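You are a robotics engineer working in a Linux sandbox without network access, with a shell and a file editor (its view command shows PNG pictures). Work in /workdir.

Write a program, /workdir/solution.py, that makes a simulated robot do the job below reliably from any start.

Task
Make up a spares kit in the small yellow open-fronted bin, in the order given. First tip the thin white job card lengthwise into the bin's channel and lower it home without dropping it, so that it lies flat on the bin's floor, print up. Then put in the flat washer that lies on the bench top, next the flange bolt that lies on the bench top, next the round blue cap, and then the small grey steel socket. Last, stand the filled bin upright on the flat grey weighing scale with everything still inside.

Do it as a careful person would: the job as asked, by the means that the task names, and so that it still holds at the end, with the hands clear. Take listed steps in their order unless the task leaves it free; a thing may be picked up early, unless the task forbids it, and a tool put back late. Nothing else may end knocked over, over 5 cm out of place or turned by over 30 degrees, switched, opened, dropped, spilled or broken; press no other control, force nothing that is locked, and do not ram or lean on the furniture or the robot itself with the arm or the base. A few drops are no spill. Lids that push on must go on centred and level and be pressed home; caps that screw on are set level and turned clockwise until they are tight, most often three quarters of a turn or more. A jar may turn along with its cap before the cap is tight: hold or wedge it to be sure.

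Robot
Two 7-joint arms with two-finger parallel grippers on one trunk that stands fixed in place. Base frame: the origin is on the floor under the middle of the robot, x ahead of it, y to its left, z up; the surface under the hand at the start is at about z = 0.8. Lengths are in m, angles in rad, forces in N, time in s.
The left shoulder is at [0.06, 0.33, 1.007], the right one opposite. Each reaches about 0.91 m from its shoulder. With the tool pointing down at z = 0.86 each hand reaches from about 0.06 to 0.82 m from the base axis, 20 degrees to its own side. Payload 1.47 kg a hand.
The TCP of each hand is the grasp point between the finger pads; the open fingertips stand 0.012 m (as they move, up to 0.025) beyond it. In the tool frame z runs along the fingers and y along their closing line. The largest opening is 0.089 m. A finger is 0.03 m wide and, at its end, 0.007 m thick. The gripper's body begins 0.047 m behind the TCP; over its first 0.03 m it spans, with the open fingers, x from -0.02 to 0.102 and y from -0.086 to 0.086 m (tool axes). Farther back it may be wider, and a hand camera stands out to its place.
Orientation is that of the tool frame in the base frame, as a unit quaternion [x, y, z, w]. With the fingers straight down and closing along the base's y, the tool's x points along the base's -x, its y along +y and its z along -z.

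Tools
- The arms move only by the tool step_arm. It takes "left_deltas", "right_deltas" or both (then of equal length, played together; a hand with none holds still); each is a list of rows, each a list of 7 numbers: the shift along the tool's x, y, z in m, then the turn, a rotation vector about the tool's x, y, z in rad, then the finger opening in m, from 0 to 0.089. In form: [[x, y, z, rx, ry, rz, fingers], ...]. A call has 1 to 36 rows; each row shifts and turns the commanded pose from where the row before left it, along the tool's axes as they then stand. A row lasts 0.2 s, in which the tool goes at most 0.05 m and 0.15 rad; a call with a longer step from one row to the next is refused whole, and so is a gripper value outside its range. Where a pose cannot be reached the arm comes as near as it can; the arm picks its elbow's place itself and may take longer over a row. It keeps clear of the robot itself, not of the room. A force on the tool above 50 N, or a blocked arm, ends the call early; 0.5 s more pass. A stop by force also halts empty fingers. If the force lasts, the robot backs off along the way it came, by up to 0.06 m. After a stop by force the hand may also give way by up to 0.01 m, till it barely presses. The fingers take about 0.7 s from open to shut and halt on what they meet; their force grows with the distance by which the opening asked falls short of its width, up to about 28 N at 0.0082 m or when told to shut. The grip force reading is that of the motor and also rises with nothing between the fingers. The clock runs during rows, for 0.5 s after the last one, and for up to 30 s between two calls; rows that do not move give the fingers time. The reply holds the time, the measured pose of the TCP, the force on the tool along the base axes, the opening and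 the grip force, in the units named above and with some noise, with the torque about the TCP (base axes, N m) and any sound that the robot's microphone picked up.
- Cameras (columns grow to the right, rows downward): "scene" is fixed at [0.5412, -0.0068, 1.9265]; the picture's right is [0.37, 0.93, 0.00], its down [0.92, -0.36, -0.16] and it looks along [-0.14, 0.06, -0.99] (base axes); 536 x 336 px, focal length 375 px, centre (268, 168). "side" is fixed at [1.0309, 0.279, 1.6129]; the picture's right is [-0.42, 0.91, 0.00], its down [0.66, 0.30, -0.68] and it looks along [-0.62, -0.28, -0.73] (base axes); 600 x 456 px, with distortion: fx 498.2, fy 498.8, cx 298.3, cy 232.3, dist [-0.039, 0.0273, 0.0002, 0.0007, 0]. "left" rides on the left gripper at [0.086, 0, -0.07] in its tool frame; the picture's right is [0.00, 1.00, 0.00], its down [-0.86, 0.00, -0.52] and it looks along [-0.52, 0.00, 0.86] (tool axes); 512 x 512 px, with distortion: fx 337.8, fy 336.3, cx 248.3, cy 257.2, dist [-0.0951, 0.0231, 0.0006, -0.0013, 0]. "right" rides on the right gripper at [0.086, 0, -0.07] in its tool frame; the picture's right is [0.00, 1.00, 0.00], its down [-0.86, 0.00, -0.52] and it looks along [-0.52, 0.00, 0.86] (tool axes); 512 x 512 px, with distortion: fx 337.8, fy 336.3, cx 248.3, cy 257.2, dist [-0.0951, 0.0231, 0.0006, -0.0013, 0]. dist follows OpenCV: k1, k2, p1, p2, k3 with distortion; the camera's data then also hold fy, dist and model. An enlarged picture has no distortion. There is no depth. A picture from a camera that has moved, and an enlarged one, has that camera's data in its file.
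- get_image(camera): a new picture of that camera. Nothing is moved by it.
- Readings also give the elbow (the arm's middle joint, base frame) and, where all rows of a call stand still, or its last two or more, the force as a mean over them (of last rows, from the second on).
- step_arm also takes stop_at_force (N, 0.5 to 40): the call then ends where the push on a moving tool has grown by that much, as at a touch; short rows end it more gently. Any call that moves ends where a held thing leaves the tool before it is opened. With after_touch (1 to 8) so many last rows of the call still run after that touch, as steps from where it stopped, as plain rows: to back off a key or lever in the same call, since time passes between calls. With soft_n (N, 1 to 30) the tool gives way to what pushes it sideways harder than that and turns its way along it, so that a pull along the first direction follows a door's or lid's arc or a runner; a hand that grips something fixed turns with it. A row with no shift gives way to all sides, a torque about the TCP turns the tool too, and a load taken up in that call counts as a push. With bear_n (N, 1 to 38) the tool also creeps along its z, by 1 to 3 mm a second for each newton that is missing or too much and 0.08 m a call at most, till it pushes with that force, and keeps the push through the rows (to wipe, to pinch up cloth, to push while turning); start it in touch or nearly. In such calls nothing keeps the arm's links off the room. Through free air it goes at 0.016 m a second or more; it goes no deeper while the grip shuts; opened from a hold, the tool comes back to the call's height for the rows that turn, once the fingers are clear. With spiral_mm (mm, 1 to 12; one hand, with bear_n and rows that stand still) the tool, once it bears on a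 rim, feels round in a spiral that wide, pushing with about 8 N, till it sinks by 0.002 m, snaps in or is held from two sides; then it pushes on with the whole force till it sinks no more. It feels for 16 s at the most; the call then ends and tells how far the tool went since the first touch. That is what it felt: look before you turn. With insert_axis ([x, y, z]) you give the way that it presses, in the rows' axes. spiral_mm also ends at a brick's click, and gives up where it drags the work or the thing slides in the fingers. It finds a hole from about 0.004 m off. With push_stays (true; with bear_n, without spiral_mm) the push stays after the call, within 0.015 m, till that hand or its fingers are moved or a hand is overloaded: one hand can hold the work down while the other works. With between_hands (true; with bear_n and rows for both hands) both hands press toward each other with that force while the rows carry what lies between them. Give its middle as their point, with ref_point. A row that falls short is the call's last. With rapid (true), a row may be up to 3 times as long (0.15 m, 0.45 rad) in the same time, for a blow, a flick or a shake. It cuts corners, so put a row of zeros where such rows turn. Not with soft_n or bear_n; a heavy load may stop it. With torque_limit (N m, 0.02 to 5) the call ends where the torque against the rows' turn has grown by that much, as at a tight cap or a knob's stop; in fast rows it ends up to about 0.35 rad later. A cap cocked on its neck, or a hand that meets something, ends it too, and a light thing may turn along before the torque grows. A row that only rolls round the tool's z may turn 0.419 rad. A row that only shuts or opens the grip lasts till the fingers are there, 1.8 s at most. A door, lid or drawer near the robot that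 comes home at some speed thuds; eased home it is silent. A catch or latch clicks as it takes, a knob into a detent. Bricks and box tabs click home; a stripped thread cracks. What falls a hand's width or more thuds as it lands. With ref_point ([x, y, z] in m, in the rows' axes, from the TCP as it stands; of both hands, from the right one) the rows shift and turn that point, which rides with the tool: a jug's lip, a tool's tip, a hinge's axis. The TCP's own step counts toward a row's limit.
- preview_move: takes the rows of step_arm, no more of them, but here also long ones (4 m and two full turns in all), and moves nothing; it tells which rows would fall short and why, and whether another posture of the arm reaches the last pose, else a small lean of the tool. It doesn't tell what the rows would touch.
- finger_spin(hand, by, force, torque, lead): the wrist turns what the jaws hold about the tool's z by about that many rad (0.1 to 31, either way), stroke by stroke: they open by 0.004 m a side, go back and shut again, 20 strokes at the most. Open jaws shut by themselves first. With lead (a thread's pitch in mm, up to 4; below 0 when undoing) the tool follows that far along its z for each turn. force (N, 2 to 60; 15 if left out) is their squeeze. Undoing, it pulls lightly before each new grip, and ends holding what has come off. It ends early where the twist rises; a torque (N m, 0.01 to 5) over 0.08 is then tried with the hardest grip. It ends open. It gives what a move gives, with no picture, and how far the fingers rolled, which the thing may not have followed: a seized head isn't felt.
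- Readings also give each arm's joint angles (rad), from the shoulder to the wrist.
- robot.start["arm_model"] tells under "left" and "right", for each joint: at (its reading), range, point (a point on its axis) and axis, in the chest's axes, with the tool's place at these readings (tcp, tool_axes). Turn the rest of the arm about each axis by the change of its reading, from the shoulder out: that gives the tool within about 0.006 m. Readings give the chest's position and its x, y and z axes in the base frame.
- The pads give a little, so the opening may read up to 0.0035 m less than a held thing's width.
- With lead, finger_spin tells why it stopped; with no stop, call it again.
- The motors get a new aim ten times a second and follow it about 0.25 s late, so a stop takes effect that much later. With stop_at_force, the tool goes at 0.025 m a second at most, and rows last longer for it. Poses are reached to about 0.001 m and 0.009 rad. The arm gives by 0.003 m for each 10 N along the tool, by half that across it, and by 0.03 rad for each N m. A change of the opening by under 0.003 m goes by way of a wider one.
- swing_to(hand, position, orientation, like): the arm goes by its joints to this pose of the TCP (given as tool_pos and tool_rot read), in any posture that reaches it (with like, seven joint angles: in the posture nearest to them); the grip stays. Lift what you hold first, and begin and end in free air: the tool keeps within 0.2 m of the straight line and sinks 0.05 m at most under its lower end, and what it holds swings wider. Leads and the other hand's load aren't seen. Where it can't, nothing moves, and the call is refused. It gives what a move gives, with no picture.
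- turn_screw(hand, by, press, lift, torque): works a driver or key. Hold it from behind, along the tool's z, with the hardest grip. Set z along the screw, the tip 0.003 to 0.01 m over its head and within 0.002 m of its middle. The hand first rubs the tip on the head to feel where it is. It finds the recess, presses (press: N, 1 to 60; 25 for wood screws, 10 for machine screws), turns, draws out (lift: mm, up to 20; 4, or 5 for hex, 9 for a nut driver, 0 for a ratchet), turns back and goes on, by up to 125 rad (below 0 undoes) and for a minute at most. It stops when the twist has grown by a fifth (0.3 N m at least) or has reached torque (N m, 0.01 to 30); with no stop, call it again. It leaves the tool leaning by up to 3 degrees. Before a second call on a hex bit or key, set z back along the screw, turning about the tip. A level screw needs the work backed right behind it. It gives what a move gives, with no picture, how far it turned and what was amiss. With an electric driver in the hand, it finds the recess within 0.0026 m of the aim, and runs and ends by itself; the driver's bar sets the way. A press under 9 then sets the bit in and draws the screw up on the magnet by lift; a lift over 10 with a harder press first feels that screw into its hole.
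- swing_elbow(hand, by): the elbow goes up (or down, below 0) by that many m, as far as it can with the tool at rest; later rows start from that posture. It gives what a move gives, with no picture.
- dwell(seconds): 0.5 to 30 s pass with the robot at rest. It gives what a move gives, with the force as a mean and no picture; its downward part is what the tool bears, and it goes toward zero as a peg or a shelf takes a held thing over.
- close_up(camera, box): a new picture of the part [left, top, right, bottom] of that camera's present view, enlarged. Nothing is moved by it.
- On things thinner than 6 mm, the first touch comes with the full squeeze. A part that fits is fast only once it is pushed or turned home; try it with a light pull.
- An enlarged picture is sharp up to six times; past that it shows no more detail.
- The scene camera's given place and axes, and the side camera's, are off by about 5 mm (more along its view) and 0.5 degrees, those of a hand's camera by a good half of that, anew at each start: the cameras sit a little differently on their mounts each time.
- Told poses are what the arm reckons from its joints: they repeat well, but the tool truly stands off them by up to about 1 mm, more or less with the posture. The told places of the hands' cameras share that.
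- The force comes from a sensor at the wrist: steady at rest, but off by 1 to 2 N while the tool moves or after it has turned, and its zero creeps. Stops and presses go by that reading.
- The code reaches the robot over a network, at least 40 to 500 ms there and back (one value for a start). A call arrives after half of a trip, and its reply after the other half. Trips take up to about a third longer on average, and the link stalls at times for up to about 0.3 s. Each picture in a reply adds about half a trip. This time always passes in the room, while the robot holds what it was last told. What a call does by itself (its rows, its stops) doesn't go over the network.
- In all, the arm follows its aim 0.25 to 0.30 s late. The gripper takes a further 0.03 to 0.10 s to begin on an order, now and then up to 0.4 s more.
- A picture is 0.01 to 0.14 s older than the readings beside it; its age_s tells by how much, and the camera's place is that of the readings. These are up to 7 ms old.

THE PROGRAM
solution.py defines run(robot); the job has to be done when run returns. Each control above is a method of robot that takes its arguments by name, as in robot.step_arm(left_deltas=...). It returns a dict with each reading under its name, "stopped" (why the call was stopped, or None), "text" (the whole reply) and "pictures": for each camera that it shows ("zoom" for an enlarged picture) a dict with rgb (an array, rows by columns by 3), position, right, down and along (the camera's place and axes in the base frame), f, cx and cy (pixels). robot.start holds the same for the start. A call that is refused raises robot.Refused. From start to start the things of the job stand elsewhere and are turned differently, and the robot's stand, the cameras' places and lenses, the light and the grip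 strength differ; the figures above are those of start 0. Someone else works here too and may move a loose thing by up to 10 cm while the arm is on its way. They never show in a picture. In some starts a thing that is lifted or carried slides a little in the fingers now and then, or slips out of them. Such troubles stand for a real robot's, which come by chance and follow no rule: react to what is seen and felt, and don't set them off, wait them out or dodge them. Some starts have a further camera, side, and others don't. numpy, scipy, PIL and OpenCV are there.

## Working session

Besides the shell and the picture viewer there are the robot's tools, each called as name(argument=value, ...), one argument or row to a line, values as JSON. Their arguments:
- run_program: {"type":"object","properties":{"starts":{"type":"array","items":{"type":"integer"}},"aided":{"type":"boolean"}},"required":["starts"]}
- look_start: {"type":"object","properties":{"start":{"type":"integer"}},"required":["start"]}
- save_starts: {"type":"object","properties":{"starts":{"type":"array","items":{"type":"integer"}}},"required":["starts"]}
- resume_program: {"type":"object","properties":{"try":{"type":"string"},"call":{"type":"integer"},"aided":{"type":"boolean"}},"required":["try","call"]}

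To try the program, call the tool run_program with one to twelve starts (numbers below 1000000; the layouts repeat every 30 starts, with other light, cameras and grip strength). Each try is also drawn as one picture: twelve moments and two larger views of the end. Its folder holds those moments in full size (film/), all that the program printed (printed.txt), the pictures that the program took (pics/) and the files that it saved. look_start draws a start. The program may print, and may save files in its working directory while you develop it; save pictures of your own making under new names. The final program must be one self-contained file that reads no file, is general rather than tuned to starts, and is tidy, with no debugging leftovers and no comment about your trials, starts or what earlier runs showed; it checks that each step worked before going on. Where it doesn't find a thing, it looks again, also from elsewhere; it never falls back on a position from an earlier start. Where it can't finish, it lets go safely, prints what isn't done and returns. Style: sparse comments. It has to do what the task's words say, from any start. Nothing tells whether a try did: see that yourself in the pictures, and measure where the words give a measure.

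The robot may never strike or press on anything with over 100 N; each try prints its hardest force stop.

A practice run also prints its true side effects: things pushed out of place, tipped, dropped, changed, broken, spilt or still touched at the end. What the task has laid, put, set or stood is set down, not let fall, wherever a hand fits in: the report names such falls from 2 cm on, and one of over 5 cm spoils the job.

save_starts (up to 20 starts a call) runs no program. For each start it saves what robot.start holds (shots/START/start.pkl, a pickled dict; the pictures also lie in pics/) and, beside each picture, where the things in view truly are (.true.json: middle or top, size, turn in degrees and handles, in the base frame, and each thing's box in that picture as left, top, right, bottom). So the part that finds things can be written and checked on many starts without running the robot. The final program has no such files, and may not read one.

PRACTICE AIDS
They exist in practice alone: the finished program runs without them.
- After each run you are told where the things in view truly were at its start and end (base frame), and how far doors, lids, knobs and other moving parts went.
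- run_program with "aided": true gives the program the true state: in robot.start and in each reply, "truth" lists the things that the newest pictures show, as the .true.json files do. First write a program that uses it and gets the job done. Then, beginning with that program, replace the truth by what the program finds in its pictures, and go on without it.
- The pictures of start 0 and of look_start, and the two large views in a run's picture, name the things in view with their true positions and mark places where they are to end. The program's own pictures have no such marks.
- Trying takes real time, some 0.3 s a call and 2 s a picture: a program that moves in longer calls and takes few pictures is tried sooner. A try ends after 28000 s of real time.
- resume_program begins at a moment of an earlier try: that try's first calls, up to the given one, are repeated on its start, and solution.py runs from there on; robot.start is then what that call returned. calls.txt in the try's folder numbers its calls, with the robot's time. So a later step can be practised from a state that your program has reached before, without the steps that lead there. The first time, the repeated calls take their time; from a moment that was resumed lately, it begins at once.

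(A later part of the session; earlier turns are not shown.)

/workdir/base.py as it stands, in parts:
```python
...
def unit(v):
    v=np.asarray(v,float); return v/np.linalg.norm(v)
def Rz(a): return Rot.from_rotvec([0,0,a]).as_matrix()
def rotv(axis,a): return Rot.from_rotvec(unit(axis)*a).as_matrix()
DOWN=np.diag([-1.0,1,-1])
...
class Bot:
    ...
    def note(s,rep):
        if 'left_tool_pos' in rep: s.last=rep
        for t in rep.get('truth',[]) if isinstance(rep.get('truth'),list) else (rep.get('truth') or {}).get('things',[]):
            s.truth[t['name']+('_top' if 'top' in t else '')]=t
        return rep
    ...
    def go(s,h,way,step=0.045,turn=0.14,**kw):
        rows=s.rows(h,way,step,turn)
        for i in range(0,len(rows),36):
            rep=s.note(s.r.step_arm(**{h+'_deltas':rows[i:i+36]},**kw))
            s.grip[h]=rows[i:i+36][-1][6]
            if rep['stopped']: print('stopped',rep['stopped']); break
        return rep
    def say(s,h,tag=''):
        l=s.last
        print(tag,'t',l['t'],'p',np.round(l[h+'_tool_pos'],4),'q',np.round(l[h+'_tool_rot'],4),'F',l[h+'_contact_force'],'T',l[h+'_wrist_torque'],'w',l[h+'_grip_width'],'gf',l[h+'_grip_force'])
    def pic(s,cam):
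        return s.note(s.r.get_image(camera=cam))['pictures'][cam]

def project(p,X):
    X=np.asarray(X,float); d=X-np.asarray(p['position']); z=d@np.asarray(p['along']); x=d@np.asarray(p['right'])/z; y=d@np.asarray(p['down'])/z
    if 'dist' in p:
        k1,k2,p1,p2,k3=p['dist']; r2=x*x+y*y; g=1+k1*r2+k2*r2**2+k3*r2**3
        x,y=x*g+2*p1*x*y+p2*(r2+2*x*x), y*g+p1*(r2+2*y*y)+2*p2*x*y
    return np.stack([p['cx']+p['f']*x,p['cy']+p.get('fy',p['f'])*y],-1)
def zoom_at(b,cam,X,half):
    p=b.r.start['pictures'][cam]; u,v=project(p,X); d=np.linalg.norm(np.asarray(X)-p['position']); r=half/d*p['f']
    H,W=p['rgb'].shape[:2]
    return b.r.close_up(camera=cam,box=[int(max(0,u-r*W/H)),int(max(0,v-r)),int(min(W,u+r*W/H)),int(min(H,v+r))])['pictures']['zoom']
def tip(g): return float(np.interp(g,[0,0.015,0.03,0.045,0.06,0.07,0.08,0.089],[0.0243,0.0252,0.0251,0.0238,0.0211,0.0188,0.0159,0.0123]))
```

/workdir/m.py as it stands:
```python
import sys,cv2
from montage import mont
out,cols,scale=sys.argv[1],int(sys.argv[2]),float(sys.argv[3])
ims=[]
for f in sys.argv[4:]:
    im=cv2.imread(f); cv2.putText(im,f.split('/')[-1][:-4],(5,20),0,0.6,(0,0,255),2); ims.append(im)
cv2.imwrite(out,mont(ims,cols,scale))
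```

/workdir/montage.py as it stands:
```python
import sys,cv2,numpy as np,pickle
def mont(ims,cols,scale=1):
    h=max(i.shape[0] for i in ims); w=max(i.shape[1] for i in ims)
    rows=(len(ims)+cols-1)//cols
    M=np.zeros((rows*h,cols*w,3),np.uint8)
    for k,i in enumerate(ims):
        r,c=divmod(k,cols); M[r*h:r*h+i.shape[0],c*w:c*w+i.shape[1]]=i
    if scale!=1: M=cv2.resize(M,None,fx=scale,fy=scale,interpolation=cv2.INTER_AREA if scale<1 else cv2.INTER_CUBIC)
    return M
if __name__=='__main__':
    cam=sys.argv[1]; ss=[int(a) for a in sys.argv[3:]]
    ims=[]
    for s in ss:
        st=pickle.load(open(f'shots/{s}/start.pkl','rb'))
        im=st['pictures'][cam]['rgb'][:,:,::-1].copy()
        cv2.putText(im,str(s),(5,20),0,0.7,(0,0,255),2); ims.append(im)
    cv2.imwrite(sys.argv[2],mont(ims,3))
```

run_program(
  starts=[0],
  aided=true,
)

```text
start 0: the program ran to its end; ended at 30 s after 23 calls; force stops 0; side effects: card is still touched; picture: runs/007_start0/film.png
truly, at the start (base frame, m): job card middle [0.415, 0.367, 0.8], turned -102.0 degrees; small bolt bin top [0.583, 0.05, 0.804], turned 180.0 degrees; washer middle [0.409, 0.11, 0.801], turned 178.0 degrees; flange bolt middle [0.341, -0.132, 0.808], turned 87.0 degrees; new breather cap middle [0.383, 0.208, 0.808], turned 68.0 degrees; socket middle [0.605, 0.351, 0.814], turned -10.0 degrees; small bolt bin middle [0.583, 0.052, 0.837], turned 180.0 degrees; bench scale middle [0.456, -0.319, 0.809], turned -36.0 degrees
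truly, at the end (base frame, m): job card middle [0.334, 0.367, 0.8], turned -103.0 degrees; small bolt bin top [0.583, 0.05, 0.804], turned 180.0 degrees; washer middle [0.409, 0.11, 0.801], turned 178.0 degrees; flange bolt middle [0.341, -0.132, 0.808], turned 87.0 degrees; new breather cap middle [0.383, 0.208, 0.808], turned 68.0 degrees; socket middle [0.605, 0.351, 0.814], turned -10.0 degrees; small bolt bin middle [0.583, 0.052, 0.837], turned 180.0 degrees; bench scale middle [0.456, -0.319, 0.809], turned -36.0 degrees; left bench drawer middle [0.494, 0.35, 0.675], slid to 0.0 (shut 0.0, open 0.38)
truly, parts that move: left bench drawer slides from 0 (shut) to 380 (open) mm: 0 at the start, 0 to 0 on the way, 0 at the end
10 t 4.8 p [0.416  0.3673 0.8144] q [-0.631  0.776  0.001 -0.001] F [-2.4, -1.1, 9.1] T [0.04, 0.2, 0.05] w 0.0833 gf 3.3
0.078 t 6.4 p [0.4173 0.3671 0.8156] q [-0.631  0.776  0.     0.   ] F [-0.9, 0.2, 10.3] T [-0.01, 0.12, -0.02] w 0.0793 gf 5.1
0.074 t 8.0 p [0.4169 0.3671 0.8171] q [-0.631  0.776  0.     0.   ] F [-1.0, -1.6, 9.8] T [-0.01, 0.18, 0.02] w 0.0752 gf 5.3
0.07 t 9.6 p [0.4167 0.3675 0.8183] q [-0.631  0.776  0.     0.   ] F [-0.7, 1.1, 9.4] T [-0.04, 0.19, -0.01] w 0.0707 gf 4.3
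{'name': 'job card', 'centre': [0.417, 0.367, 0.8], 'size': [0.127, 0.076, 0.0], 'yaw': -102.0, 'tilt': 0, 'foot_top_z': [0.8, 0.8]}
stopped stopped in row 3 (left hand): the held thing left the tool; the commanded pose is now the measured one
 t 10.7 p [0.4151 0.368  0.8211] q [-0.631  0.776  0.     0.   ] F [-0.3, 0.1, 0.1] T [-0.01, -0.04, 0.01] w 0.0693 gf 0.1
{'name': 'job card', 'centre': [0.416, 0.367, 0.8], 'size': [0.127, 0.076, 0.0], 'yaw': -102.0, 'tilt': 0, 'foot_top_z': [0.8, 0.8]}
25 t 14.3 p [0.4182 0.3659 0.8124] q [-0.631  0.775  0.005 -0.004] F [-8.3, -2.9, 25.5] T [0.17, 0.55, 0.0] w 0.0872 gf 15.5
0.078 t 15.7 p [0.4185 0.366  0.8144] q [-0.631  0.776  0.003 -0.002] F [-7.0, -3.3, 24.9] T [0.04, 0.44, 0.05] w 0.0825 gf 15.1
0.074 t 17.3 p [0.4196 0.3659 0.8164] q [-0.63   0.777  0.     0.   ] F [-5.2, -1.5, 25.5] T [0.06, 0.35, 0.01] w 0.0772 gf 12.2
0.07 t 18.9 p [0.4199 0.366  0.8174] q [-0.629  0.777  0.     0.   ] F [-4.7, -1.1, 24.7] T [0.02, 0.35, 0.01] w 0.074 gf 13.8
{'name': 'job card', 'centre': [0.42, 0.366, 0.8], 'size': [0.127, 0.076, 0.0], 'yaw': -102.0, 'tilt': 0, 'foot_top_z': [0.8, 0.8]}
stopped stopped in row 3 (left hand): the held thing left the tool; the commanded pose is now the measured one
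 t 20.0 p [0.4194 0.3665 0.8191] q [-0.63   0.777  0.001  0.   ] F [-0.3, 0.2, 1.0] T [-0.06, -0.02, 0.01] w 0.0693 gf 0.0
{'name': 'job card', 'centre': [0.418, 0.367, 0.8], 'size': [0.127, 0.076, 0.0], 'yaw': -102.0, 'tilt': 0, 'foot_top_z': [0.8, 0.8]}
top t 24.7 p [0.4185 0.3667 0.8229] q [-0.044  0.999  0.     0.002] F [0.4, -0.6, 2.8] T [-0.01, 0.02, 0.0] w 0.0505 gf 0.2
drag t 29.3 p [0.3184 0.368  0.8228] q [-0.044  0.999  0.     0.002] F [1.9, 0.1, 5.8] T [0.06, 0.0, -0.03] w 0.0505 gf 0.6
{'name': 'job card', 'centre': [0.335, 0.367, 0.8], 'size': [0.127, 0.076, 0.0], 'yaw': -103.0, 'tilt': 0, 'foot_top_z': [0.8, 0.8]}
```

```bash
cd /workdir; cat >> base.py <<'E'
def rays(p,uv):
    uv=np.asarray(uv,float); x=(uv[...,0]-p['cx'])/p['f']; y=(uv[...,1]-p['cy'])/p.get('fy',p['f'])
    if 'dist' in p:
        k1,k2,p1,p2,k3=p['dist']; x0,y0=x,y
        for _ in range(8):
            r2=x*x+y*y; g=1+k1*r2+k2*r2**2+k3*r2**3
            x,y=(x0-2*p1*x*y-p2*(r2+2*x*x))/g,(y0-p1*(r2+2*y*y)-2*p2*x*y)/g
    return x[...,None]*p['right']+y[...,None]*p['down']+p['along']
def onplane(p,uv,z):
    d=rays(p,uv); return p['position']+d*((z-p['position'][2])/d[...,2])[...,None]
def topview(p,x0,x1,y0,y1,z,res):
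    X,Y=np.meshgrid(np.arange(x1,x0,-res),np.arange(y1,y0,-res),indexing='ij')
    uv=project(p,np.stack([X,Y,np.full_like(X,z)],-1)).astype(np.float32)
    return cv2.remap(p['rgb'],uv[...,0],uv[...,1],cv2.INTER_LINEAR)
E
cat > g.py <<'E'
from base import *
from montage import mont
st=pickle.load(open('shots/0/start.pkl','rb'))
p=st['pictures']['side']
print(onplane(p,[(185,160),(228,97),(541,187),(527,262)],0.74))
ims=[]
for s in range(30):
    st=pickle.load(open(f'shots/{s}/start.pkl','rb'))
    im=topview(st['pictures']['scene'],0.15,0.95,-0.6,0.8,0.8,0.004)[:,:,::-1].copy()
    for x in (0.2,0.3,0.4): cv2.line(im,(0,int((0.95-x)/0.004)),(20,int((0.95-x)/0.004)),(0,0,255),1); cv2.line(im,(330,int((0.95-x)/0.004)),(350,int((0.95-x)/0.004)),(0,0,255),1)
    cv2.putText(im,str(s),(5,20),0,0.6,(0,0,255),2); ims.append(im)
cv2.imwrite('v/a.png',mont(ims,5))
E
python3 g.py
```

```text
[[ 0.16476003 -0.4648108   0.74      ]
 [-0.16719182 -0.51924841  0.74      ]
 [-0.13194006  0.454426    0.74      ]
 [ 0.15203404  0.45321841  0.74      ]]
```

View /workdir/v/a.png

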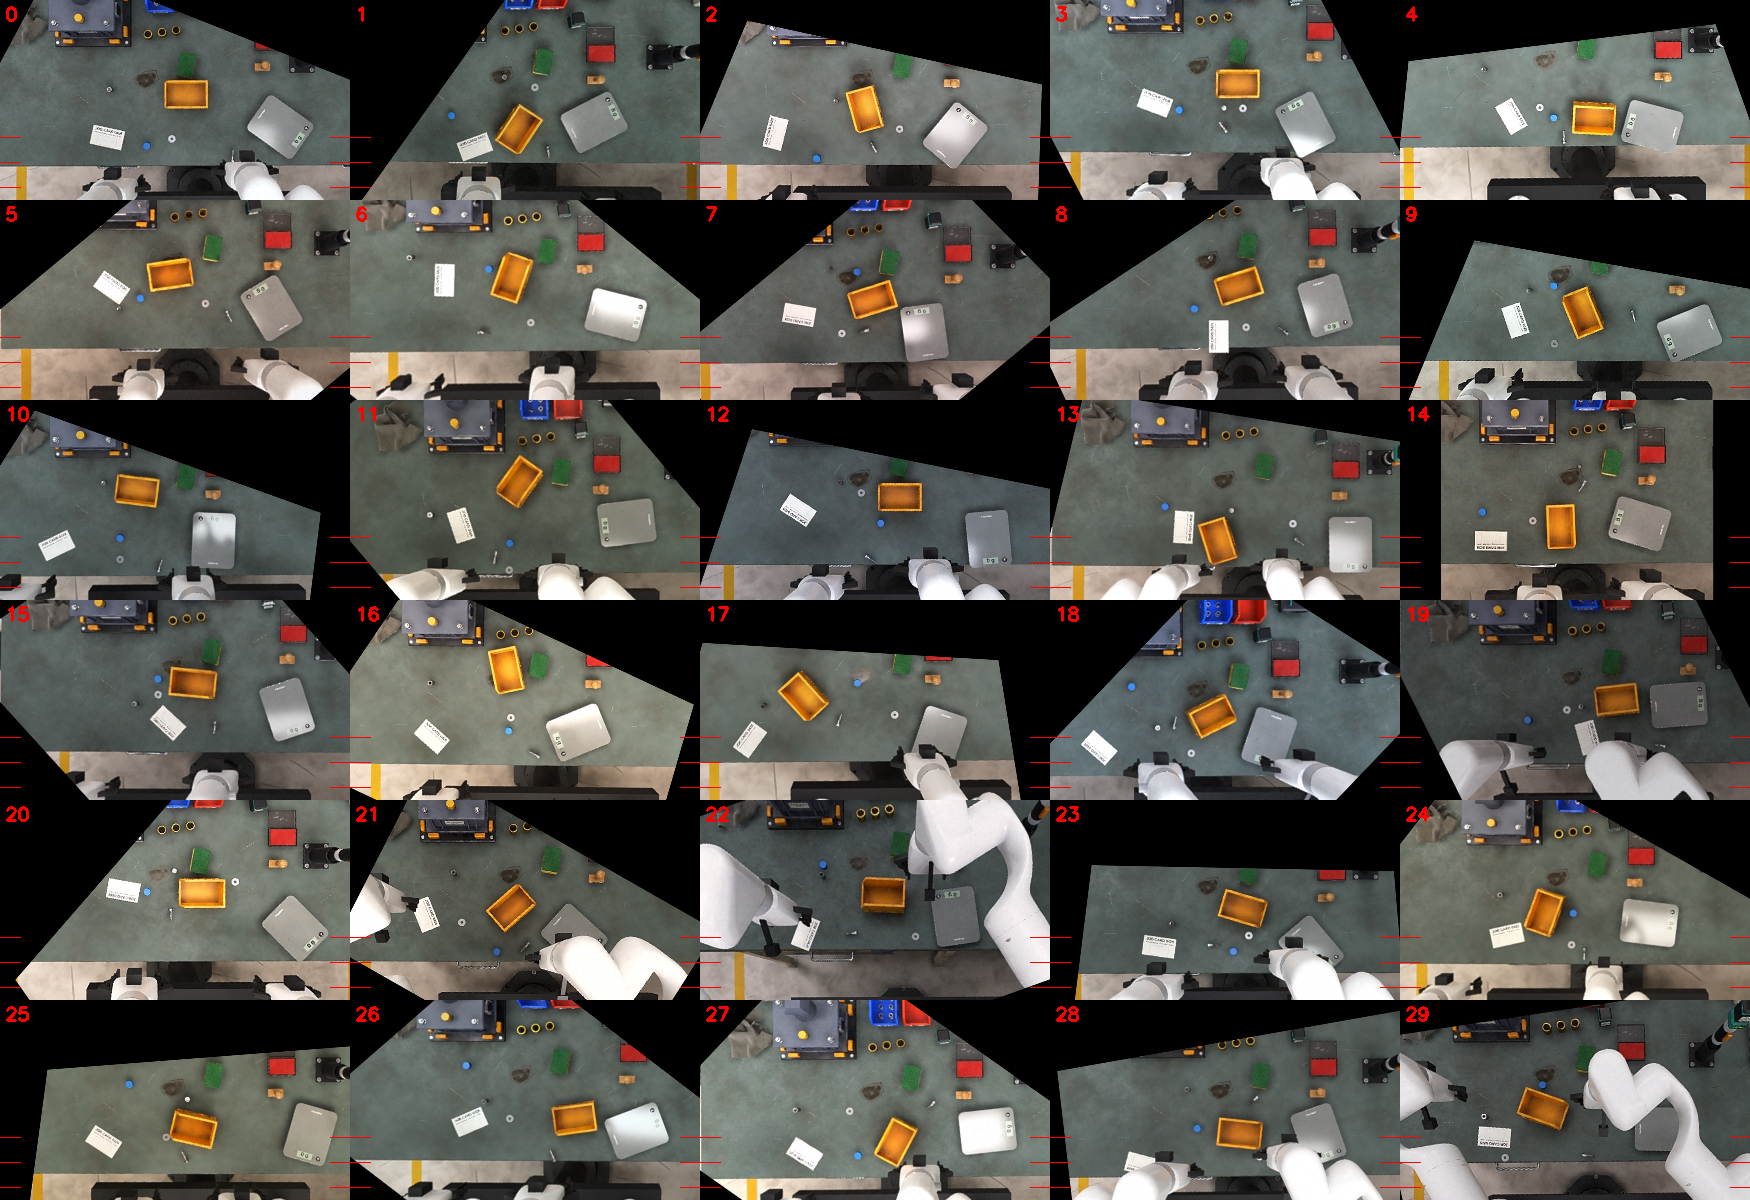

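```bash
cd /workdir; cat > e1.py <<'E'
def card(b,tag=''):
    b.pic('left'); t=b.truth['job card']; print(tag,{k:v for k,v in t.items() if k not in('name','box')}); return t
def run(robot):
    b=Bot(robot); T=b.truth
    t=T['job card']; c=np.array(t['centre'])
    P=lambda z:np.array([c[0]+0.02,c[1],z])
    R=DOWN
    b.go('left',[(P(0.85),R,0.045),(P(0.826),R,0.045)])
    r=b.note(robot.step_arm(left_deltas=[[0,0,0,0,0,0,0.045]]*4,bear_n=4)); b.say('left','top')
    d=R.T@np.array([-0.005,0,0])
    r=b.note(robot.step_arm(left_deltas=[[*d,0,0,0,0.045]]*7,bear_n=4)); b.say('left','drag')
    t=card(b); c=np.array(t['centre'])
    a=np.radians(t['yaw']); u=np.array([np.cos(a),np.sin(a),0]); u*=np.sign(u[0]); R=Rz(np.arctan2(u[1],u[0]))@DOWN
    b.go('left',[(P(0.86),R,0.089)])
    e=c-u*0.050
    b.go('left',[((e[0],e[1],0.86),R,0.089)]); card(b)
    zoom_at(b,'side',e,0.08)
    b.go('left',[((e[0],e[1],0.808),R,0.089)],step=0.01); b.say('left'); card(b)
    for g in (0.079,0.075,0.071,0.066):
        b.go('left',[(None,None,g,3)]); b.say('left',g); card(b)
    b.go('left',[((e[0],e[1],0.87),R)],step=0.01); b.say('left'); card(b)
    zoom_at(b,'side',e+[0.03,0,0.06],0.08)
E
cat base.py e1.py > solution.py
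```

```text
(no output)
```

run_program(
  starts=[8],
  aided=true,
)

```text
start 8: the program ran to its end; ended at 22 s after 21 calls; force stops 0; side effects: card is still touched; picture: runs/008_start8/film.png
truly, at the start (base frame, m): job card middle [0.395, 0.119, 0.8], turned 0.0 degrees; small bolt bin top [0.593, 0.038, 0.804], turned -163.0 degrees; washer middle [0.431, 0.01, 0.801], turned -152.0 degrees; flange bolt middle [0.418, -0.135, 0.808], turned 142.0 degrees; new breather cap middle [0.507, 0.212, 0.808], turned 26.0 degrees; socket middle [0.704, 0.145, 0.814], turned 148.0 degrees; small bolt bin middle [0.592, 0.04, 0.837], turned -163.0 degrees; bench scale middle [0.515, -0.3, 0.809], turned -74.0 degrees; bench scale tare button middle [0.448, -0.377, 0.819], slid to -0.0 (shut 0.0, open 0.002)
truly, at the end (base frame, m): job card middle [0.366, 0.119, 0.861], turned 1.0 degrees; small bolt bin top [0.593, 0.038, 0.804], turned -163.0 degrees; washer middle [0.431, 0.01, 0.801], turned -152.0 degrees; flange bolt middle [0.418, -0.135, 0.808], turned 142.0 degrees; new breather cap middle [0.507, 0.212, 0.808], turned 26.0 degrees; socket middle [0.704, 0.145, 0.814], turned 148.0 degrees; small bolt bin middle [0.592, 0.04, 0.837], turned -163.0 degrees; bench scale middle [0.515, -0.3, 0.809], turned -74.0 degrees; left bench drawer middle [0.544, 0.3, 0.675], slid to 0.0 (shut 0.0, open 0.38); bench scale tare button middle [0.448, -0.377, 0.819], slid to -0.0 (shut 0.0, open 0.002)
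truly, parts that move: bench scale tare button slides from 0 (shut) to 2 (open) mm: -0 at the start, -0 to -0 on the way, -0 at the end; left bench drawer slides from 0 (shut) to 380 (open) mm: 0 at the start, 0 to 0 on the way, 0 at the end
top t 3.8 p [0.4154 0.1195 0.8239] q [ 0.001  1.    -0.001  0.001] F [-1.4, 0.8, 4.7] T [0.04, 0.05, -0.02] w 0.0447 gf 0.3
drag t 6.0 p [0.3804 0.1194 0.8238] q [ 0.002  1.    -0.001  0.001] F [1.1, 0.4, 3.5] T [0.04, -0.03, -0.01] w 0.0447 gf 0.4
 {'centre': [0.367, 0.118, 0.8], 'size': [0.127, 0.076, 0.0], 'yaw': 1.0, 'tilt': 0, 'foot_top_z': [0.8, 0.8]}
 {'centre': [0.367, 0.118, 0.8], 'size': [0.127, 0.076, 0.0], 'yaw': 1.0, 'tilt': 0, 'foot_top_z': [0.8, 0.8]}
 t 11.5 p [0.3177 0.1167 0.8076] q [-0.009  1.     0.003 -0.001] F [-0.1, 0.0, 0.2] T [0.0, -0.01, 0.0] w 0.0887 gf 0.0
 {'centre': [0.367, 0.118, 0.8], 'size': [0.127, 0.076, 0.0], 'yaw': 1.0, 'tilt': 0, 'foot_top_z': [0.8, 0.8]}
0.079 t 13.3 p [0.3177 0.1168 0.8078] q [-0.009  1.     0.003 -0.001] F [0.0, 0.0, 0.1] T [-0.01, 0.0, 0.0] w 0.0788 gf 0.0
 {'centre': [0.367, 0.118, 0.8], 'size': [0.127, 0.076, 0.0], 'yaw': 1.0, 'tilt': 0, 'foot_top_z': [0.8, 0.8]}
0.075 t 15.1 p [0.3177 0.1168 0.8078] q [-0.009  1.     0.003 -0.001] F [0.0, 0.0, 0.1] T [-0.01, 0.01, 0.0] w 0.076 gf 1.5
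 {'centre': [0.367, 0.118, 0.8], 'size': [0.127, 0.076, 0.0], 'yaw': 1.0, 'tilt': 0, 'foot_top_z': [0.8, 0.801]}
0.071 t 17.0 p [0.3177 0.1167 0.808 ] q [-0.009  1.     0.003  0.   ] F [-0.1, 0.0, 0.4] T [0.0, -0.02, 0.0] w 0.076 gf 15.4
 {'centre': [0.367, 0.118, 0.8], 'size': [0.127, 0.076, 0.0], 'yaw': 1.0, 'tilt': 0, 'foot_top_z': [0.8, 0.801]}
0.066 t 18.6 p [0.3177 0.1167 0.8081] q [-0.009  1.     0.003  0.   ] F [-0.1, 0.1, 0.2] T [-0.01, -0.01, 0.0] w 0.076 gf 25.6
 {'centre': [0.367, 0.118, 0.8], 'size': [0.127, 0.076, 0.0], 'yaw': 1.0, 'tilt': 0, 'foot_top_z': [0.8, 0.801]}
 t 21.0 p [0.3166 0.1179 0.8696] q [-0.009  1.    -0.001 -0.004] F [0.0, -0.1, 0.2] T [0.01, 0.02, -0.01] w 0.076 gf 25.8
 {'centre': [0.366, 0.119, 0.862], 'size': [0.127, 0.076, 0.0], 'yaw': 1.0, 'tilt': 0, 'foot_top_z': [0.861, 0.862]}
```

```bash
cd /workdir
cat > e1.py <<'E'
def run(robot):
    b=Bot(robot); T=b.truth; log=[]
    b.go('right',[((0.35,-0.35,1.1),DOWN)])
    c=np.array(T['small bolt bin']['centre'])
    tgt=c.copy()
    for yaw,pitch,d in ((0,-0.54,0.2),(0,0.3,0.2),(1.57,-0.54,0.2),(1.57,0.2,0.2),(3.14,-0.54,0.2),(4.0,0.2,0.22)):
        R=Rz(yaw)@rotv([0,1,0],-pitch)@DOWN
        al=R@np.array([-0.5177,0,0.8555]); p=tgt-al*d-R@np.array([0.086,0,-0.07])
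        b.go('left',[(p+[0,0,0.05],R),(p,R),(None,None,None,2)]); b.say('left')
        log.append(b.pic('left'))
    pickle.dump(log,open('bin.pkl','wb'))
E
cat base.py e1.py > solution.py
```

```text
(no output)
```

run_program(
  starts=[4],
  aided=true,
)

```text
start 4: the program ran to its end; ended at 23 s after 13 calls; force stops 0; side effects: none; picture: runs/009_start4/film.png
truly, at the start (base frame, m): job card middle [0.473, 0.349, 0.8], turned -150.0 degrees; small bolt bin top [0.476, 0.025, 0.804], turned -4.0 degrees; washer middle [0.508, 0.235, 0.801], turned 40.0 degrees; flange bolt middle [0.391, 0.14, 0.808], turned 91.0 degrees; new breather cap middle [0.47, 0.18, 0.808], turned 163.0 degrees; socket middle [0.663, 0.45, 0.814], turned -128.0 degrees; small bolt bin middle [0.476, 0.023, 0.837], turned -4.0 degrees; bench scale middle [0.432, -0.209, 0.809], turned 165.0 degrees; bench scale tare button middle [0.402, -0.112, 0.819], slid to -0.0 (shut 0.0, open 0.002)
truly, at the end (base frame, m): job card middle [0.473, 0.349, 0.8], turned -150.0 degrees; small bolt bin top [0.476, 0.025, 0.804], turned -4.0 degrees; washer middle [0.508, 0.235, 0.801], turned 40.0 degrees; flange bolt middle [0.391, 0.14, 0.808], turned 91.0 degrees; new breather cap middle [0.47, 0.18, 0.808], turned 163.0 degrees; socket middle [0.663, 0.45, 0.814], turned -128.0 degrees; small bolt bin middle [0.476, 0.023, 0.837], turned -4.0 degrees; bench scale middle [0.432, -0.209, 0.809], turned 165.0 degrees; bench scale tare button middle [0.402, -0.112, 0.819], slid to -0.0 (shut 0.0, open 0.002); sponge middle [0.75, 0.05, 0.816]; rubber stamp middle [0.631, -0.25, 0.839], turned -90.0 degrees; left bench drawer middle [0.544, 0.35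, 0.675], slid to 0.0 (shut 0.0, open 0.38); bronze bush middle [0.886, 0.09, 0.815], turned -90.0 degrees; bronze bush middle [0.878, 0.145, 0.815], turned -90.0 degrees; bronze bush middle [0.87, 0.2, 0.815], turned -90.0 degrees; main battery pack middle [0.77, -0.41, 1.112], turned -90.0 degrees
truly, parts that move: bench scale tare button slides from 0 (shut) to 2 (open) mm: -0 at the start, -0 to -0 on the way, -0 at the end; nutrunner trigger slides from 0 (shut) to 4 (open) mm: -0 at the start, -0 to -0 on the way, -0 at the end; left bench drawer slides from 0 (shut) to 380 (open) mm: 0 at the start, 0 to 0 on the way, 0 at the end
 t 5.6 p [0.5129 0.023  0.9328] q [-0.002  0.964 -0.001 -0.266] F [-0.2, -0.1, -0.1] T [0.0, -0.02, -0.02] w 0.0887 gf 0.1
 t 8.5 p [0.4293 0.0236 0.9286] q [0.001 0.989 0.    0.15 ] F [0.2, -0.2, -0.4] T [0.02, 0.0, 0.01] w 0.0887 gf 0.1
 t 12.7 p [0.4761 0.0589 0.9328] q [-0.681  0.682 -0.189 -0.19 ] F [-0.2, 0.6, 1.0] T [-0.02, -0.03, 0.03] w 0.0887 gf 0.1
 t 15.6 p [ 0.4761 -0.0143  0.9327] q [ 0.704 -0.704 -0.071 -0.071] F [0.2, 1.0, 0.4] T [-0.18, 0.02, 0.05] w 0.0887 gf 0.1
 t 19.9 p [0.4389 0.0236 0.9321] q [0.963 0.    0.268 0.002] F [0.2, 1.4, 1.1] T [-0.21, 0.11, -0.07] w 0.0887 gf 0.2
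 t 23.2 p [0.5099 0.0617 0.948 ] q [ 0.905  0.413 -0.091  0.039] F [0.0, 1.2, 0.9] T [-0.18, -0.04, 0.07] w 0.0887 gf 0.0
```

```bash
cd /workdir; python3 m.py v/a.png 3 1.15 $(ls runs/009_start4/pics/*_left.png | tail -6)
```

```text
(no output)
```

View /workdir/v/a.png

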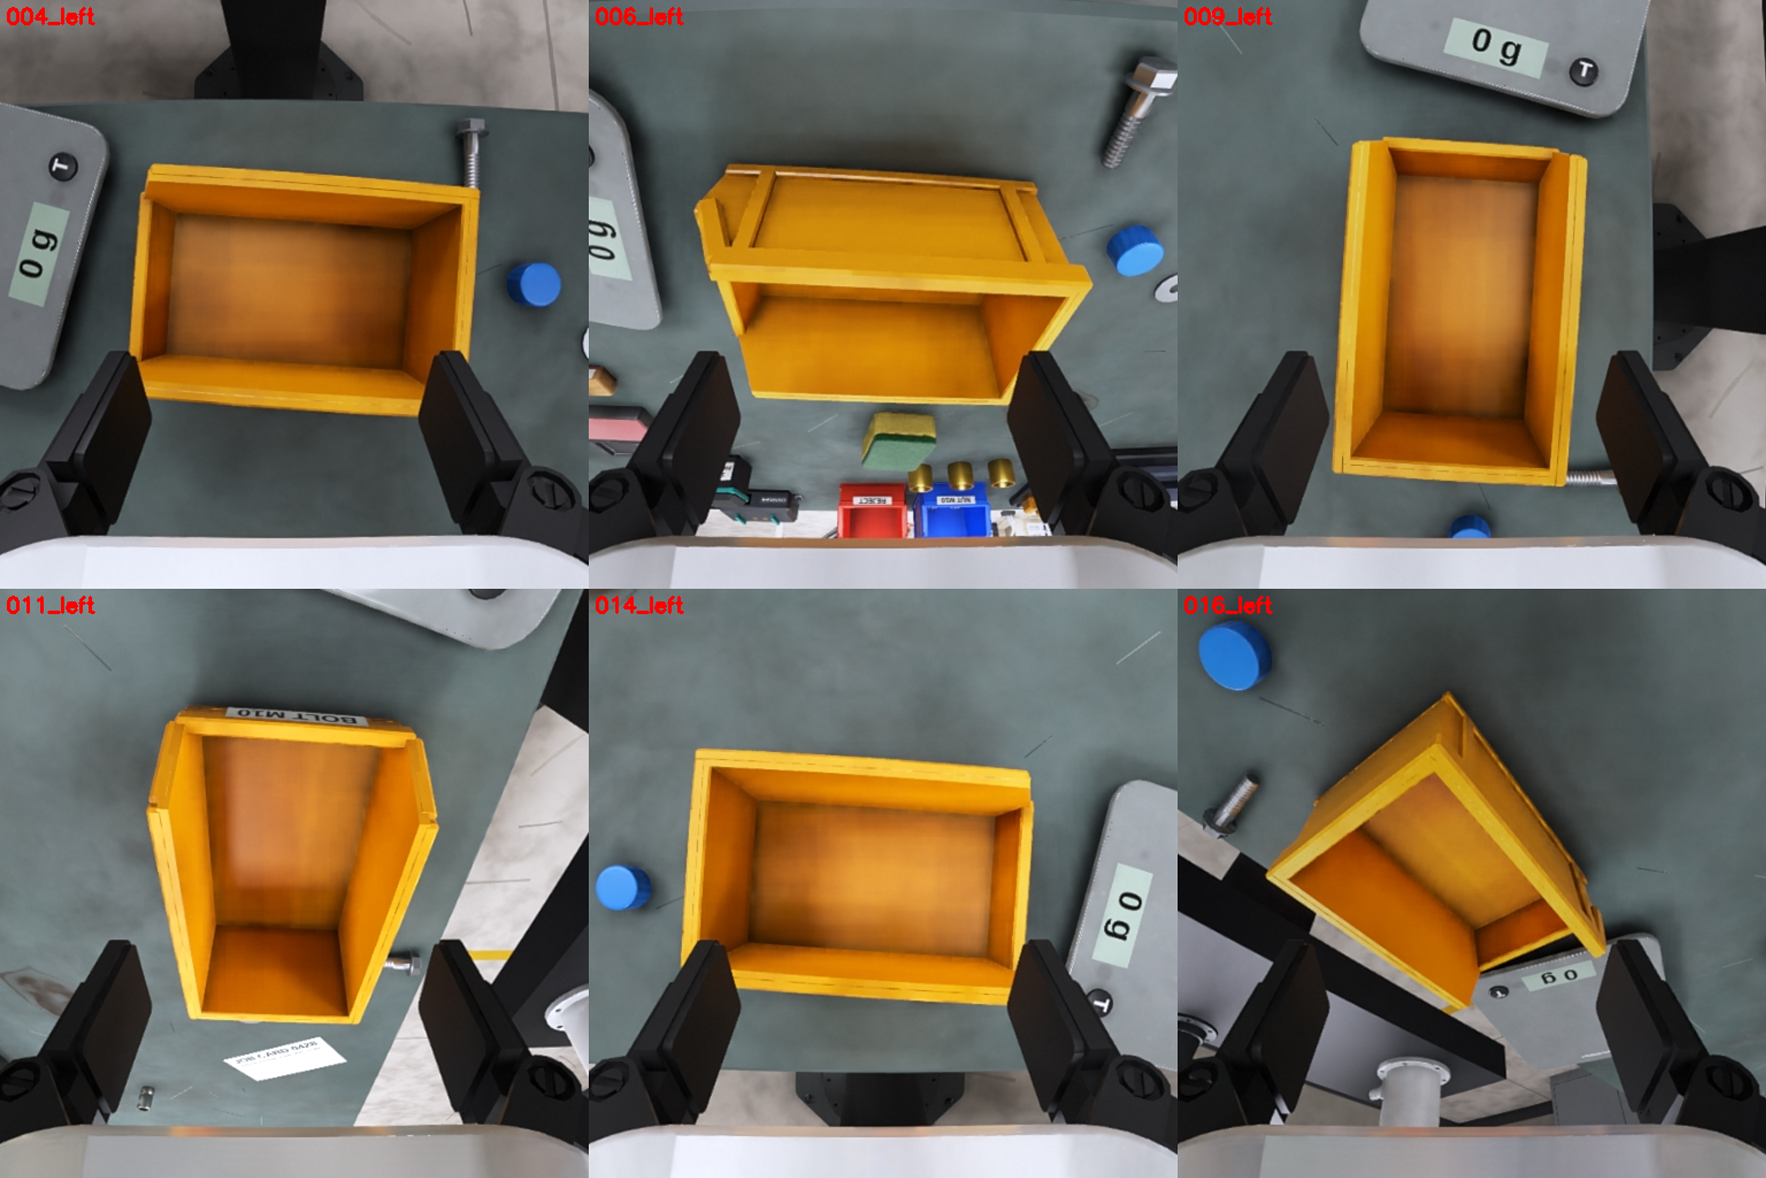

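```bash
cd /workdir; cat > g.py <<'E'
from base import *
L=pickle.load(open('runs/009_start4/bin.pkl','rb'))
c=np.array([0.476,0.023,0.8]); R=Rz(np.radians(-4))
def tri(*pts):
    A=np.zeros((3,3)); b=np.zeros(3); ls=[]
    for u,v in pts:
        k=int(v//588.8)*3+int(u//588.8); p=L[k]
        d=unit(rays(p,[(u%588.8+.5)/1.15-.5,(v%588.8+.5)/1.15-.5])); M=np.eye(3)-np.outer(d,d); A+=M; b+=M@p['position']; ls.append((M,p['position']))
    X=np.linalg.solve(A,b)
    return np.round(R.T@(X-c)*1000,1), np.round([np.linalg.norm(M@(X-o))*1000 for M,o in ls],1)
print('rim back outer x-',tri((479,188),(1088,268),(1566,485),(357,1023),(1268,876)))
print('rim back inner x-',tri((462,204),(1064,293),(1549,467),(346,1015),(1281,878)))
print('rim back outer x+',tri((1334,472),(190,1017),(697,749),(1440,742),(1010,404)))
print('rim back inner x+',tri((1352,460),(204,1012),(711,766),(1434,772)))
print('floor back x-',tri((412,229),(1525,417),(338,930),(748,943)))
print('floor back x+',tri((404,371),(1383,412),(216,926),(755,800),(982,306)))
print('floor front x-',tri((174,214),(1539,183),(990,955),(1476,931)))
print('floor front x+',tri((165,356),(1397,177),(995,815)))
print('rim front outer x-',tri((150,165),(1586,157),(437,823),(710,265)))
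print('rim front outer x+',tri((1353,141),(148,808),(1029,771),(1604,950)))
print('lip inner x+',tri((1391,150),(202,735),(1026,808)))
print('lip inner x-',tri((152,204),(1551,158),(401,746),(1479,973)))
print('lip outer x-',tri((140,194),(1558,148),(414,733)))
print('lip outer x+',tri((1383,137),(193,723),(1033,801)))
E
python3 g.py
```

```text
rim back outer x- (array([-53.3,  82.1,  67.7]), array([3.2, 3.1, 1.1, 3.8, 0.3]))
rim back inner x- (array([-44.8,  75.1,  69.3]), array([3. , 1.8, 2.7, 2.9, 3.7]))
rim back outer x+ (array([52.1, 82.8, 70.1]), array([1.8, 0.7, 2.5, 0.9, 1. ]))
rim back inner x+ (array([43.8, 75.3, 70.9]), array([1.1, 1.6, 3.2, 1.3]))
floor back x- (array([-43.7,  73.3,   3.5]), array([3.8, 2.9, 0.7, 3.2]))
floor back x+ (array([43.5, 76. ,  2.5]), array([3.5, 2.5, 0.4, 3.4, 0.9]))
floor front x- (array([-43.2, -73.5,  -1.7]), array([3.6, 1.4, 4.2, 1.1]))
floor front x+ (array([ -9.6,  13.5, 282.1]), array([1. , 1.8, 1.4]))
rim front outer x- (array([-51.2, -63.5,  70.8]), array([3.1, 2.7, 1.7, 1.6]))
rim front outer x+ (array([ 51.7, -63.3,  70.5]), array([2.9, 0.8, 2.8, 3.6]))
lip inner x+ (array([ 41.7, -75.5,  37.4]), array([0.5, 4.4, 3.9]))
lip inner x- (array([-43. , -75.7,  35.5]), array([2.7, 2.1, 2. , 1.4]))
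lip outer x- (array([-46.9, -82. ,  34.6]), array([3. , 2. , 1.6]))
lip outer x+ (array([ 45.4, -80.2,  38.3]), array([1.9, 5.2, 4.3]))
```

```bash
cd /workdir; cat > g.py <<'E'
from base import *
from scipy.optimize import least_squares
L=pickle.load(open('runs/009_start4/bin.pkl','rb'))
print({k:v for k,v in L[0].items() if k!='rgb'})
c=np.array([0.476,0.023,0.8]); R=Rz(np.radians(-4))
D={'rbo-':((479,188),(1088,268),(1566,485),(357,1023),(1268,876)),
'rbi-':((462,204),(1064,293),(1549,467),(346,1015),(1281,878)),
'rbo+':((1334,472),(190,1017),(697,749),(1440,742),(1010,404)),
'rbi+':((1352,460),(204,1012),(711,766),(1434,772)),
'fb-':((412,229),(1525,417),(338,930),(748,943)),
'fb+':((404,371),(1383,412),(216,926),(755,800),(982,306)),
'ff-':((174,214),(1539,183),(990,955),(1476,931)),
'ff+':((165,356),(1397,177),(995,815)),
'rfo-':((150,165),(1586,157),(437,823),(710,265)),
'rfo+':((1353,141),(148,808),(1029,771),(1604,950)),
'li+':((1391,150),(202,735),(1026,808)),
'li-':((152,204),(1551,158),(401,746),(1479,973)),
'lo-':((140,194),(1558,148),(414,733)),
'lo+':((1383,137),(193,723),(1033,801))}
def fix(p,x):
    A=np.column_stack([p['right'],p['down'],p['along']]); q=dict(p); q['position']=p['position']+A@x[:3]; B=A@Rot.from_rotvec(x[3:6]).as_matrix()
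    q['right'],q['down'],q['along']=B.T; q['f']=p['f']*(1+x[6]); q['fy']=p['fy']*(1+x[6]); return q
def res(x,wf):
    Q=[fix(p,x) for p in L]; r=[[x[6]*wf]]
    for i,pts in enumerate(D.values()):
        X=c+R@x[7+3*i:10+3*i]
        for u,v in pts:
            k=int(v//588.8)*3+int(u//588.8)
            r.append(project(Q[k],X)-[(u%588.8+.5)/1.15-.5,(v%588.8+.5)/1.15-.5])
    return np.concatenate(r)
for wf in (1e4,1):
    s=least_squares(res,np.zeros(7+3*len(D)),args=(wf,),loss='soft_l1')
    print(np.round(s.x[:3]*1000,1),np.degrees(s.x[3:6]),s.x[6],np.sqrt(np.mean(s.fun**2)))
    if wf>1:
        for i,k in enumerate(D): print(k,np.round(s.x[7+3*i:10+3*i]*1000,1))
E
python3 g.py
```

```text
{'position': array([0.4738, 0.0236, 1.0376]), 'right': array([-0.0037,  1.    , -0.    ]), 'down': array([1.    , 0.0037, 0.0061]), 'along': array([ 0.0061, -0.    , -1.    ]), 'f': 337.8, 'cx': 248.3, 'cy': 257.2, 'fy': 336.3, 'dist': array([-0.0951,  0.0231,  0.0006, -0.0013,  0.    ]), 'model': 'radial', 'age_s': 0.118}
[-0.1  4.2 13.9] [0.28611612 0.04465321 0.13039828] 8.076687405264692e-07 2.219397261927336
rbo- [-47.4  75.9  70.8]
rbi- [-39.7  68.8  71.2]
rbo+ [46.6 76.1 71.5]
rbi+ [39.  69.5 72.1]
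fb- [-40.1  68.3   9.5]
fb+ [39.7 70.   9.4]
ff- [-39.3 -65.3   7.3]
ff+ [ 44.7 -70.3 -13. ]
rfo- [-46.2 -57.   71.6]
rfo+ [ 46.6 -57.   72.2]
li+ [ 38.1 -67.7  38.8]
li- [-39.  -68.2  37.4]
lo- [-42.5 -73.8  37.3]
lo+ [ 41.7 -72.5  40.5]
[-0.2  3.8 11.2] [0.17203677 0.05962608 0.06835184] 0.024545199260011252 2.173850160465858
```

```bash
cd /workdir; cat > g.py <<'E'
from base import *
np.set_printoptions(suppress=True,linewidth=200)
for s in range(30):
    st=pickle.load(open(f'shots/{s}/start.pkl','rb'))
    p=st['pictures']['left']; R=Rot.from_quat(st['left_tool_rot']).as_matrix()
    q=st['pictures']['scene']; d=st['pictures']['side']
    print(s,np.round(R.T@(p['position']-st['left_tool_pos'])*1000,1),np.round(R.T@p['along'],3),np.round(R.T@p['right'],3),p['f'],p['cx'],p['cy'],p['rgb'].shape[:2],'|',np.round(q['position'],2),q['f'],q['rgb'].shape[:2],'dist' in q,'|',np.round(d['position'],2),d['f'])
E
python3 g.py
```

```text
0 [ 86.    0.  -70.1] [-0.518  0.001  0.856] [-0.001  1.    -0.002] 337.8 248.3 257.2 (512, 512) | [ 0.54 -0.01  1.93] 375.3 (336, 536) False | [1.03 0.28 1.61] 498.2
1 [ 87.1   0.1 -70.4] [-0.518 -0.     0.856] [0.001 1.    0.001] 337.8 248.3 257.2 (512, 512) | [0.6  0.29 1.82] 349.4 (336, 536) False | [-0.19  0.34  1.61] 588.7
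2 [ 86.7   0.6 -70. ] [-0.518 -0.001  0.855] [0.    1.    0.001] 337.8 248.3 257.2 (512, 512) | [0.7  0.03 1.88] 451.0 (336, 536) False | [0.93 0.6  1.59] 508.1
3 [ 86.3   0.6 -70.2] [-0.517 -0.     0.856] [0.001 1.    0.001] 337.8 248.3 257.2 (512, 512) | [ 0.54 -0.    1.89] 307.8 (336, 536) False | [0.74 0.78 1.45] 469.9
4 [ 87.    0.3 -70.4] [-0.518  0.001  0.856] [-0.     1.    -0.001] 337.8 248.3 257.2 (512, 512) | [0.78 0.15 1.86] 426.6 (336, 536) False | [ 1.01 -0.71  1.84] 589.8
5 [ 85.8  -0.2 -70.3] [-0.517  0.     0.856] [-0.     1.    -0.001] 337.8 248.3 257.2 (512, 512) | [0.55 0.13 1.89] 344.5 (336, 536) False | [0.68 0.74 1.99] 578.0
6 [ 86.1   0.4 -70.1] [-0.517 -0.001  0.856] [-0.001  1.     0.001] 337.8 248.3 257.2 (512, 512) | [ 0.79 -0.14  1.91] 363.7 (336, 536) False | [1.14 0.5  1.59] 440.6
7 [ 86.9   0.4 -70.5] [-0.519  0.001  0.855] [-0.001  1.    -0.001] 337.8 248.3 257.2 (512, 512) | [0.54 0.25 1.83] 407.2 (336, 536) False | [ 1.04 -0.08  1.55] 543.2
8 [ 86.   -0.6 -70.2] [-0.517 -0.     0.856] [0. 1. 0.] 337.8 248.3 257.2 (512, 512) | [0.59 0.05 1.81] 324.5 (336, 536) False | [ 0.96 -0.48  1.53] 529.5
9 [ 85.9   0.4 -70. ] [-0.516 -0.001  0.857] [0.001 1.    0.002] 337.8 248.3 257.2 (512, 512) | [ 0.74 -0.08  1.87] 461.6 (336, 536) False | [0.61 0.7  1.53] 448.3
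10 [ 86.1  -0.6 -70.4] [-0.518  0.     0.856] [ 0.  1. -0.] 337.8 248.3 257.2 (512, 512) | [0.68 0.1  1.82] 418.6 (336, 536) False | [0.76 0.84 1.53] 485.2
11 [ 86.3  -0.9 -70.3] [-0.518  0.     0.856] [0.001 1.    0.   ] 337.8 248.3 257.2 (512, 512) | [ 0.44 -0.04  1.95] 338.8 (336, 536) False | [1.11 0.15 1.58] 444.5
12 [ 86.5  -0.4 -70.4] [-0.518 -0.002  0.855] [-0.001  1.     0.002] 337.8 248.3 257.2 (512, 512) | [0.55 0.   1.93] 450.5 (336, 536) False | [ 0.9  -0.41  1.66] 460.8
13 [ 86.1  -0.6 -70.1] [-0.516  0.001  0.857] [0.002 1.    0.   ] 337.8 248.3 257.2 (512, 512) | [ 0.54 -0.09  2.26] 461.6 (336, 536) False | [0.99 0.24 1.61] 489.7
14 [ 86.9   0.1 -70. ] [-0.517  0.001  0.856] [ 0.001  1.    -0.001] 337.8 248.3 257.2 (512, 512) | [0.5  0.25 1.88] 340.1 (336, 536) False | [1.16 0.29 1.48] 545.1
15 [ 87.    0.3 -70. ] [-0.519 -0.     0.855] [0.001 1.    0.001] 337.8 248.3 257.2 (512, 512) | [ 0.57 -0.22  1.85] 329.2 (336, 536) False | [0.4  0.67 1.43] 489.1
16 [ 86.6   0.9 -70.3] [-0.517  0.002  0.856] [ 0.     1.    -0.002] 337.8 248.3 257.2 (512, 512) | [0.67 0.04 1.82] 416.5 (336, 536) False | [1.14 0.5  1.4 ] 532.4
17 [ 87.    0.2 -70.1] [-0.516  0.     0.857] [-0.  1. -0.] 337.8 248.3 257.2 (512, 512) | [0.79 0.2  1.88] 461.6 (336, 536) False | [1.13 1.04 1.73] 589.8
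18 [ 85.8   0.2 -70.5] [-0.518 -0.     0.856] [0. 1. 0.] 337.8 248.3 257.2 (512, 512) | [0.59 0.48 1.85] 404.3 (336, 536) False | [ 1.16 -0.27  1.86] 589.8
19 [ 86.3  -0.5 -70.3] [-0.517 -0.001  0.856] [-0.001  1.     0.001] 337.8 248.3 257.2 (512, 512) | [ 0.4  -0.25  1.9 ] 320.6 (336, 536) False | [ 1.02 -0.53  1.46] 476.1
20 [ 86.8  -0.7 -70.1] [-0.518 -0.001  0.856] [0.001 1.    0.001] 337.8 248.3 257.2 (512, 512) | [0.7  0.19 1.84] 358.6 (336, 536) False | [ 1.22 -0.19  1.48] 531.9
21 [ 86.3  -0.9 -70.5] [-0.518 -0.001  0.855] [-0.     1.     0.001] 337.8 248.3 257.2 (512, 512) | [0.32 0.17 1.87] 442.9 (336, 536) False | [ 1.3  -0.12  1.79] 589.8
22 [ 86.7  -0.3 -70.4] [-0.516 -0.     0.856] [-0.001  1.    -0.001] 337.8 248.3 257.2 (512, 512) | [ 0.16 -0.02  1.81] 355.5 (336, 536) False | [0.93 0.46 1.59] 470.1
23 [ 85.5  -0.2 -70.4] [-0.517 -0.     0.856] [0.    1.    0.001] 337.8 248.3 257.2 (512, 512) | [0.5  0.04 1.89] 461.6 (336, 536) False | [0.66 0.74 1.46] 499.3
24 [ 86.4   0.8 -70.1] [-0.517  0.     0.856] [0.001 1.    0.   ] 337.8 248.3 257.2 (512, 512) | [ 0.7  -0.11  2.18] 461.6 (336, 536) False | [0.66 0.77 1.97] 580.7
25 [ 85.9  -0.5 -70.3] [-0.519  0.     0.855] [-0.002  1.    -0.002] 337.8 248.3 257.2 (512, 512) | [ 0.75 -0.    1.93] 459.6 (336, 536) False | [1.02 0.72 1.91] 589.8
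26 [ 86.5  -0.5 -70.2] [-0.517 -0.001  0.856] [0.    1.    0.001] 337.8 248.3 257.2 (512, 512) | [ 0.68 -0.27  1.88] 392.1 (336, 536) False | [1.22 0.01 1.46] 490.4
27 [ 85.6  -0.3 -70.5] [-0.517 -0.002  0.856] [-0.     1.     0.002] 337.8 248.3 257.2 (512, 512) | [ 0.6  -0.14  1.92] 386.9 (336, 536) False | [ 1.14 -0.32  1.45] 468.4
28 [ 86.3   0.6 -70.3] [-0.518 -0.002  0.855] [-0.001  1.     0.002] 337.8 248.3 257.2 (512, 512) | [ 0.45 -0.    1.96] 413.7 (336, 536) False | [0.63 0.58 1.75] 498.6
29 [ 86.5  -0.9 -70.3] [-0.517  0.001  0.856] [ 0.001  1.    -0.   ] 337.8 248.3 257.2 (512, 512) | [0.28 0.03 1.88] 373.8 (336, 536) False | [0.95 0.17 1.65] 472.7
```

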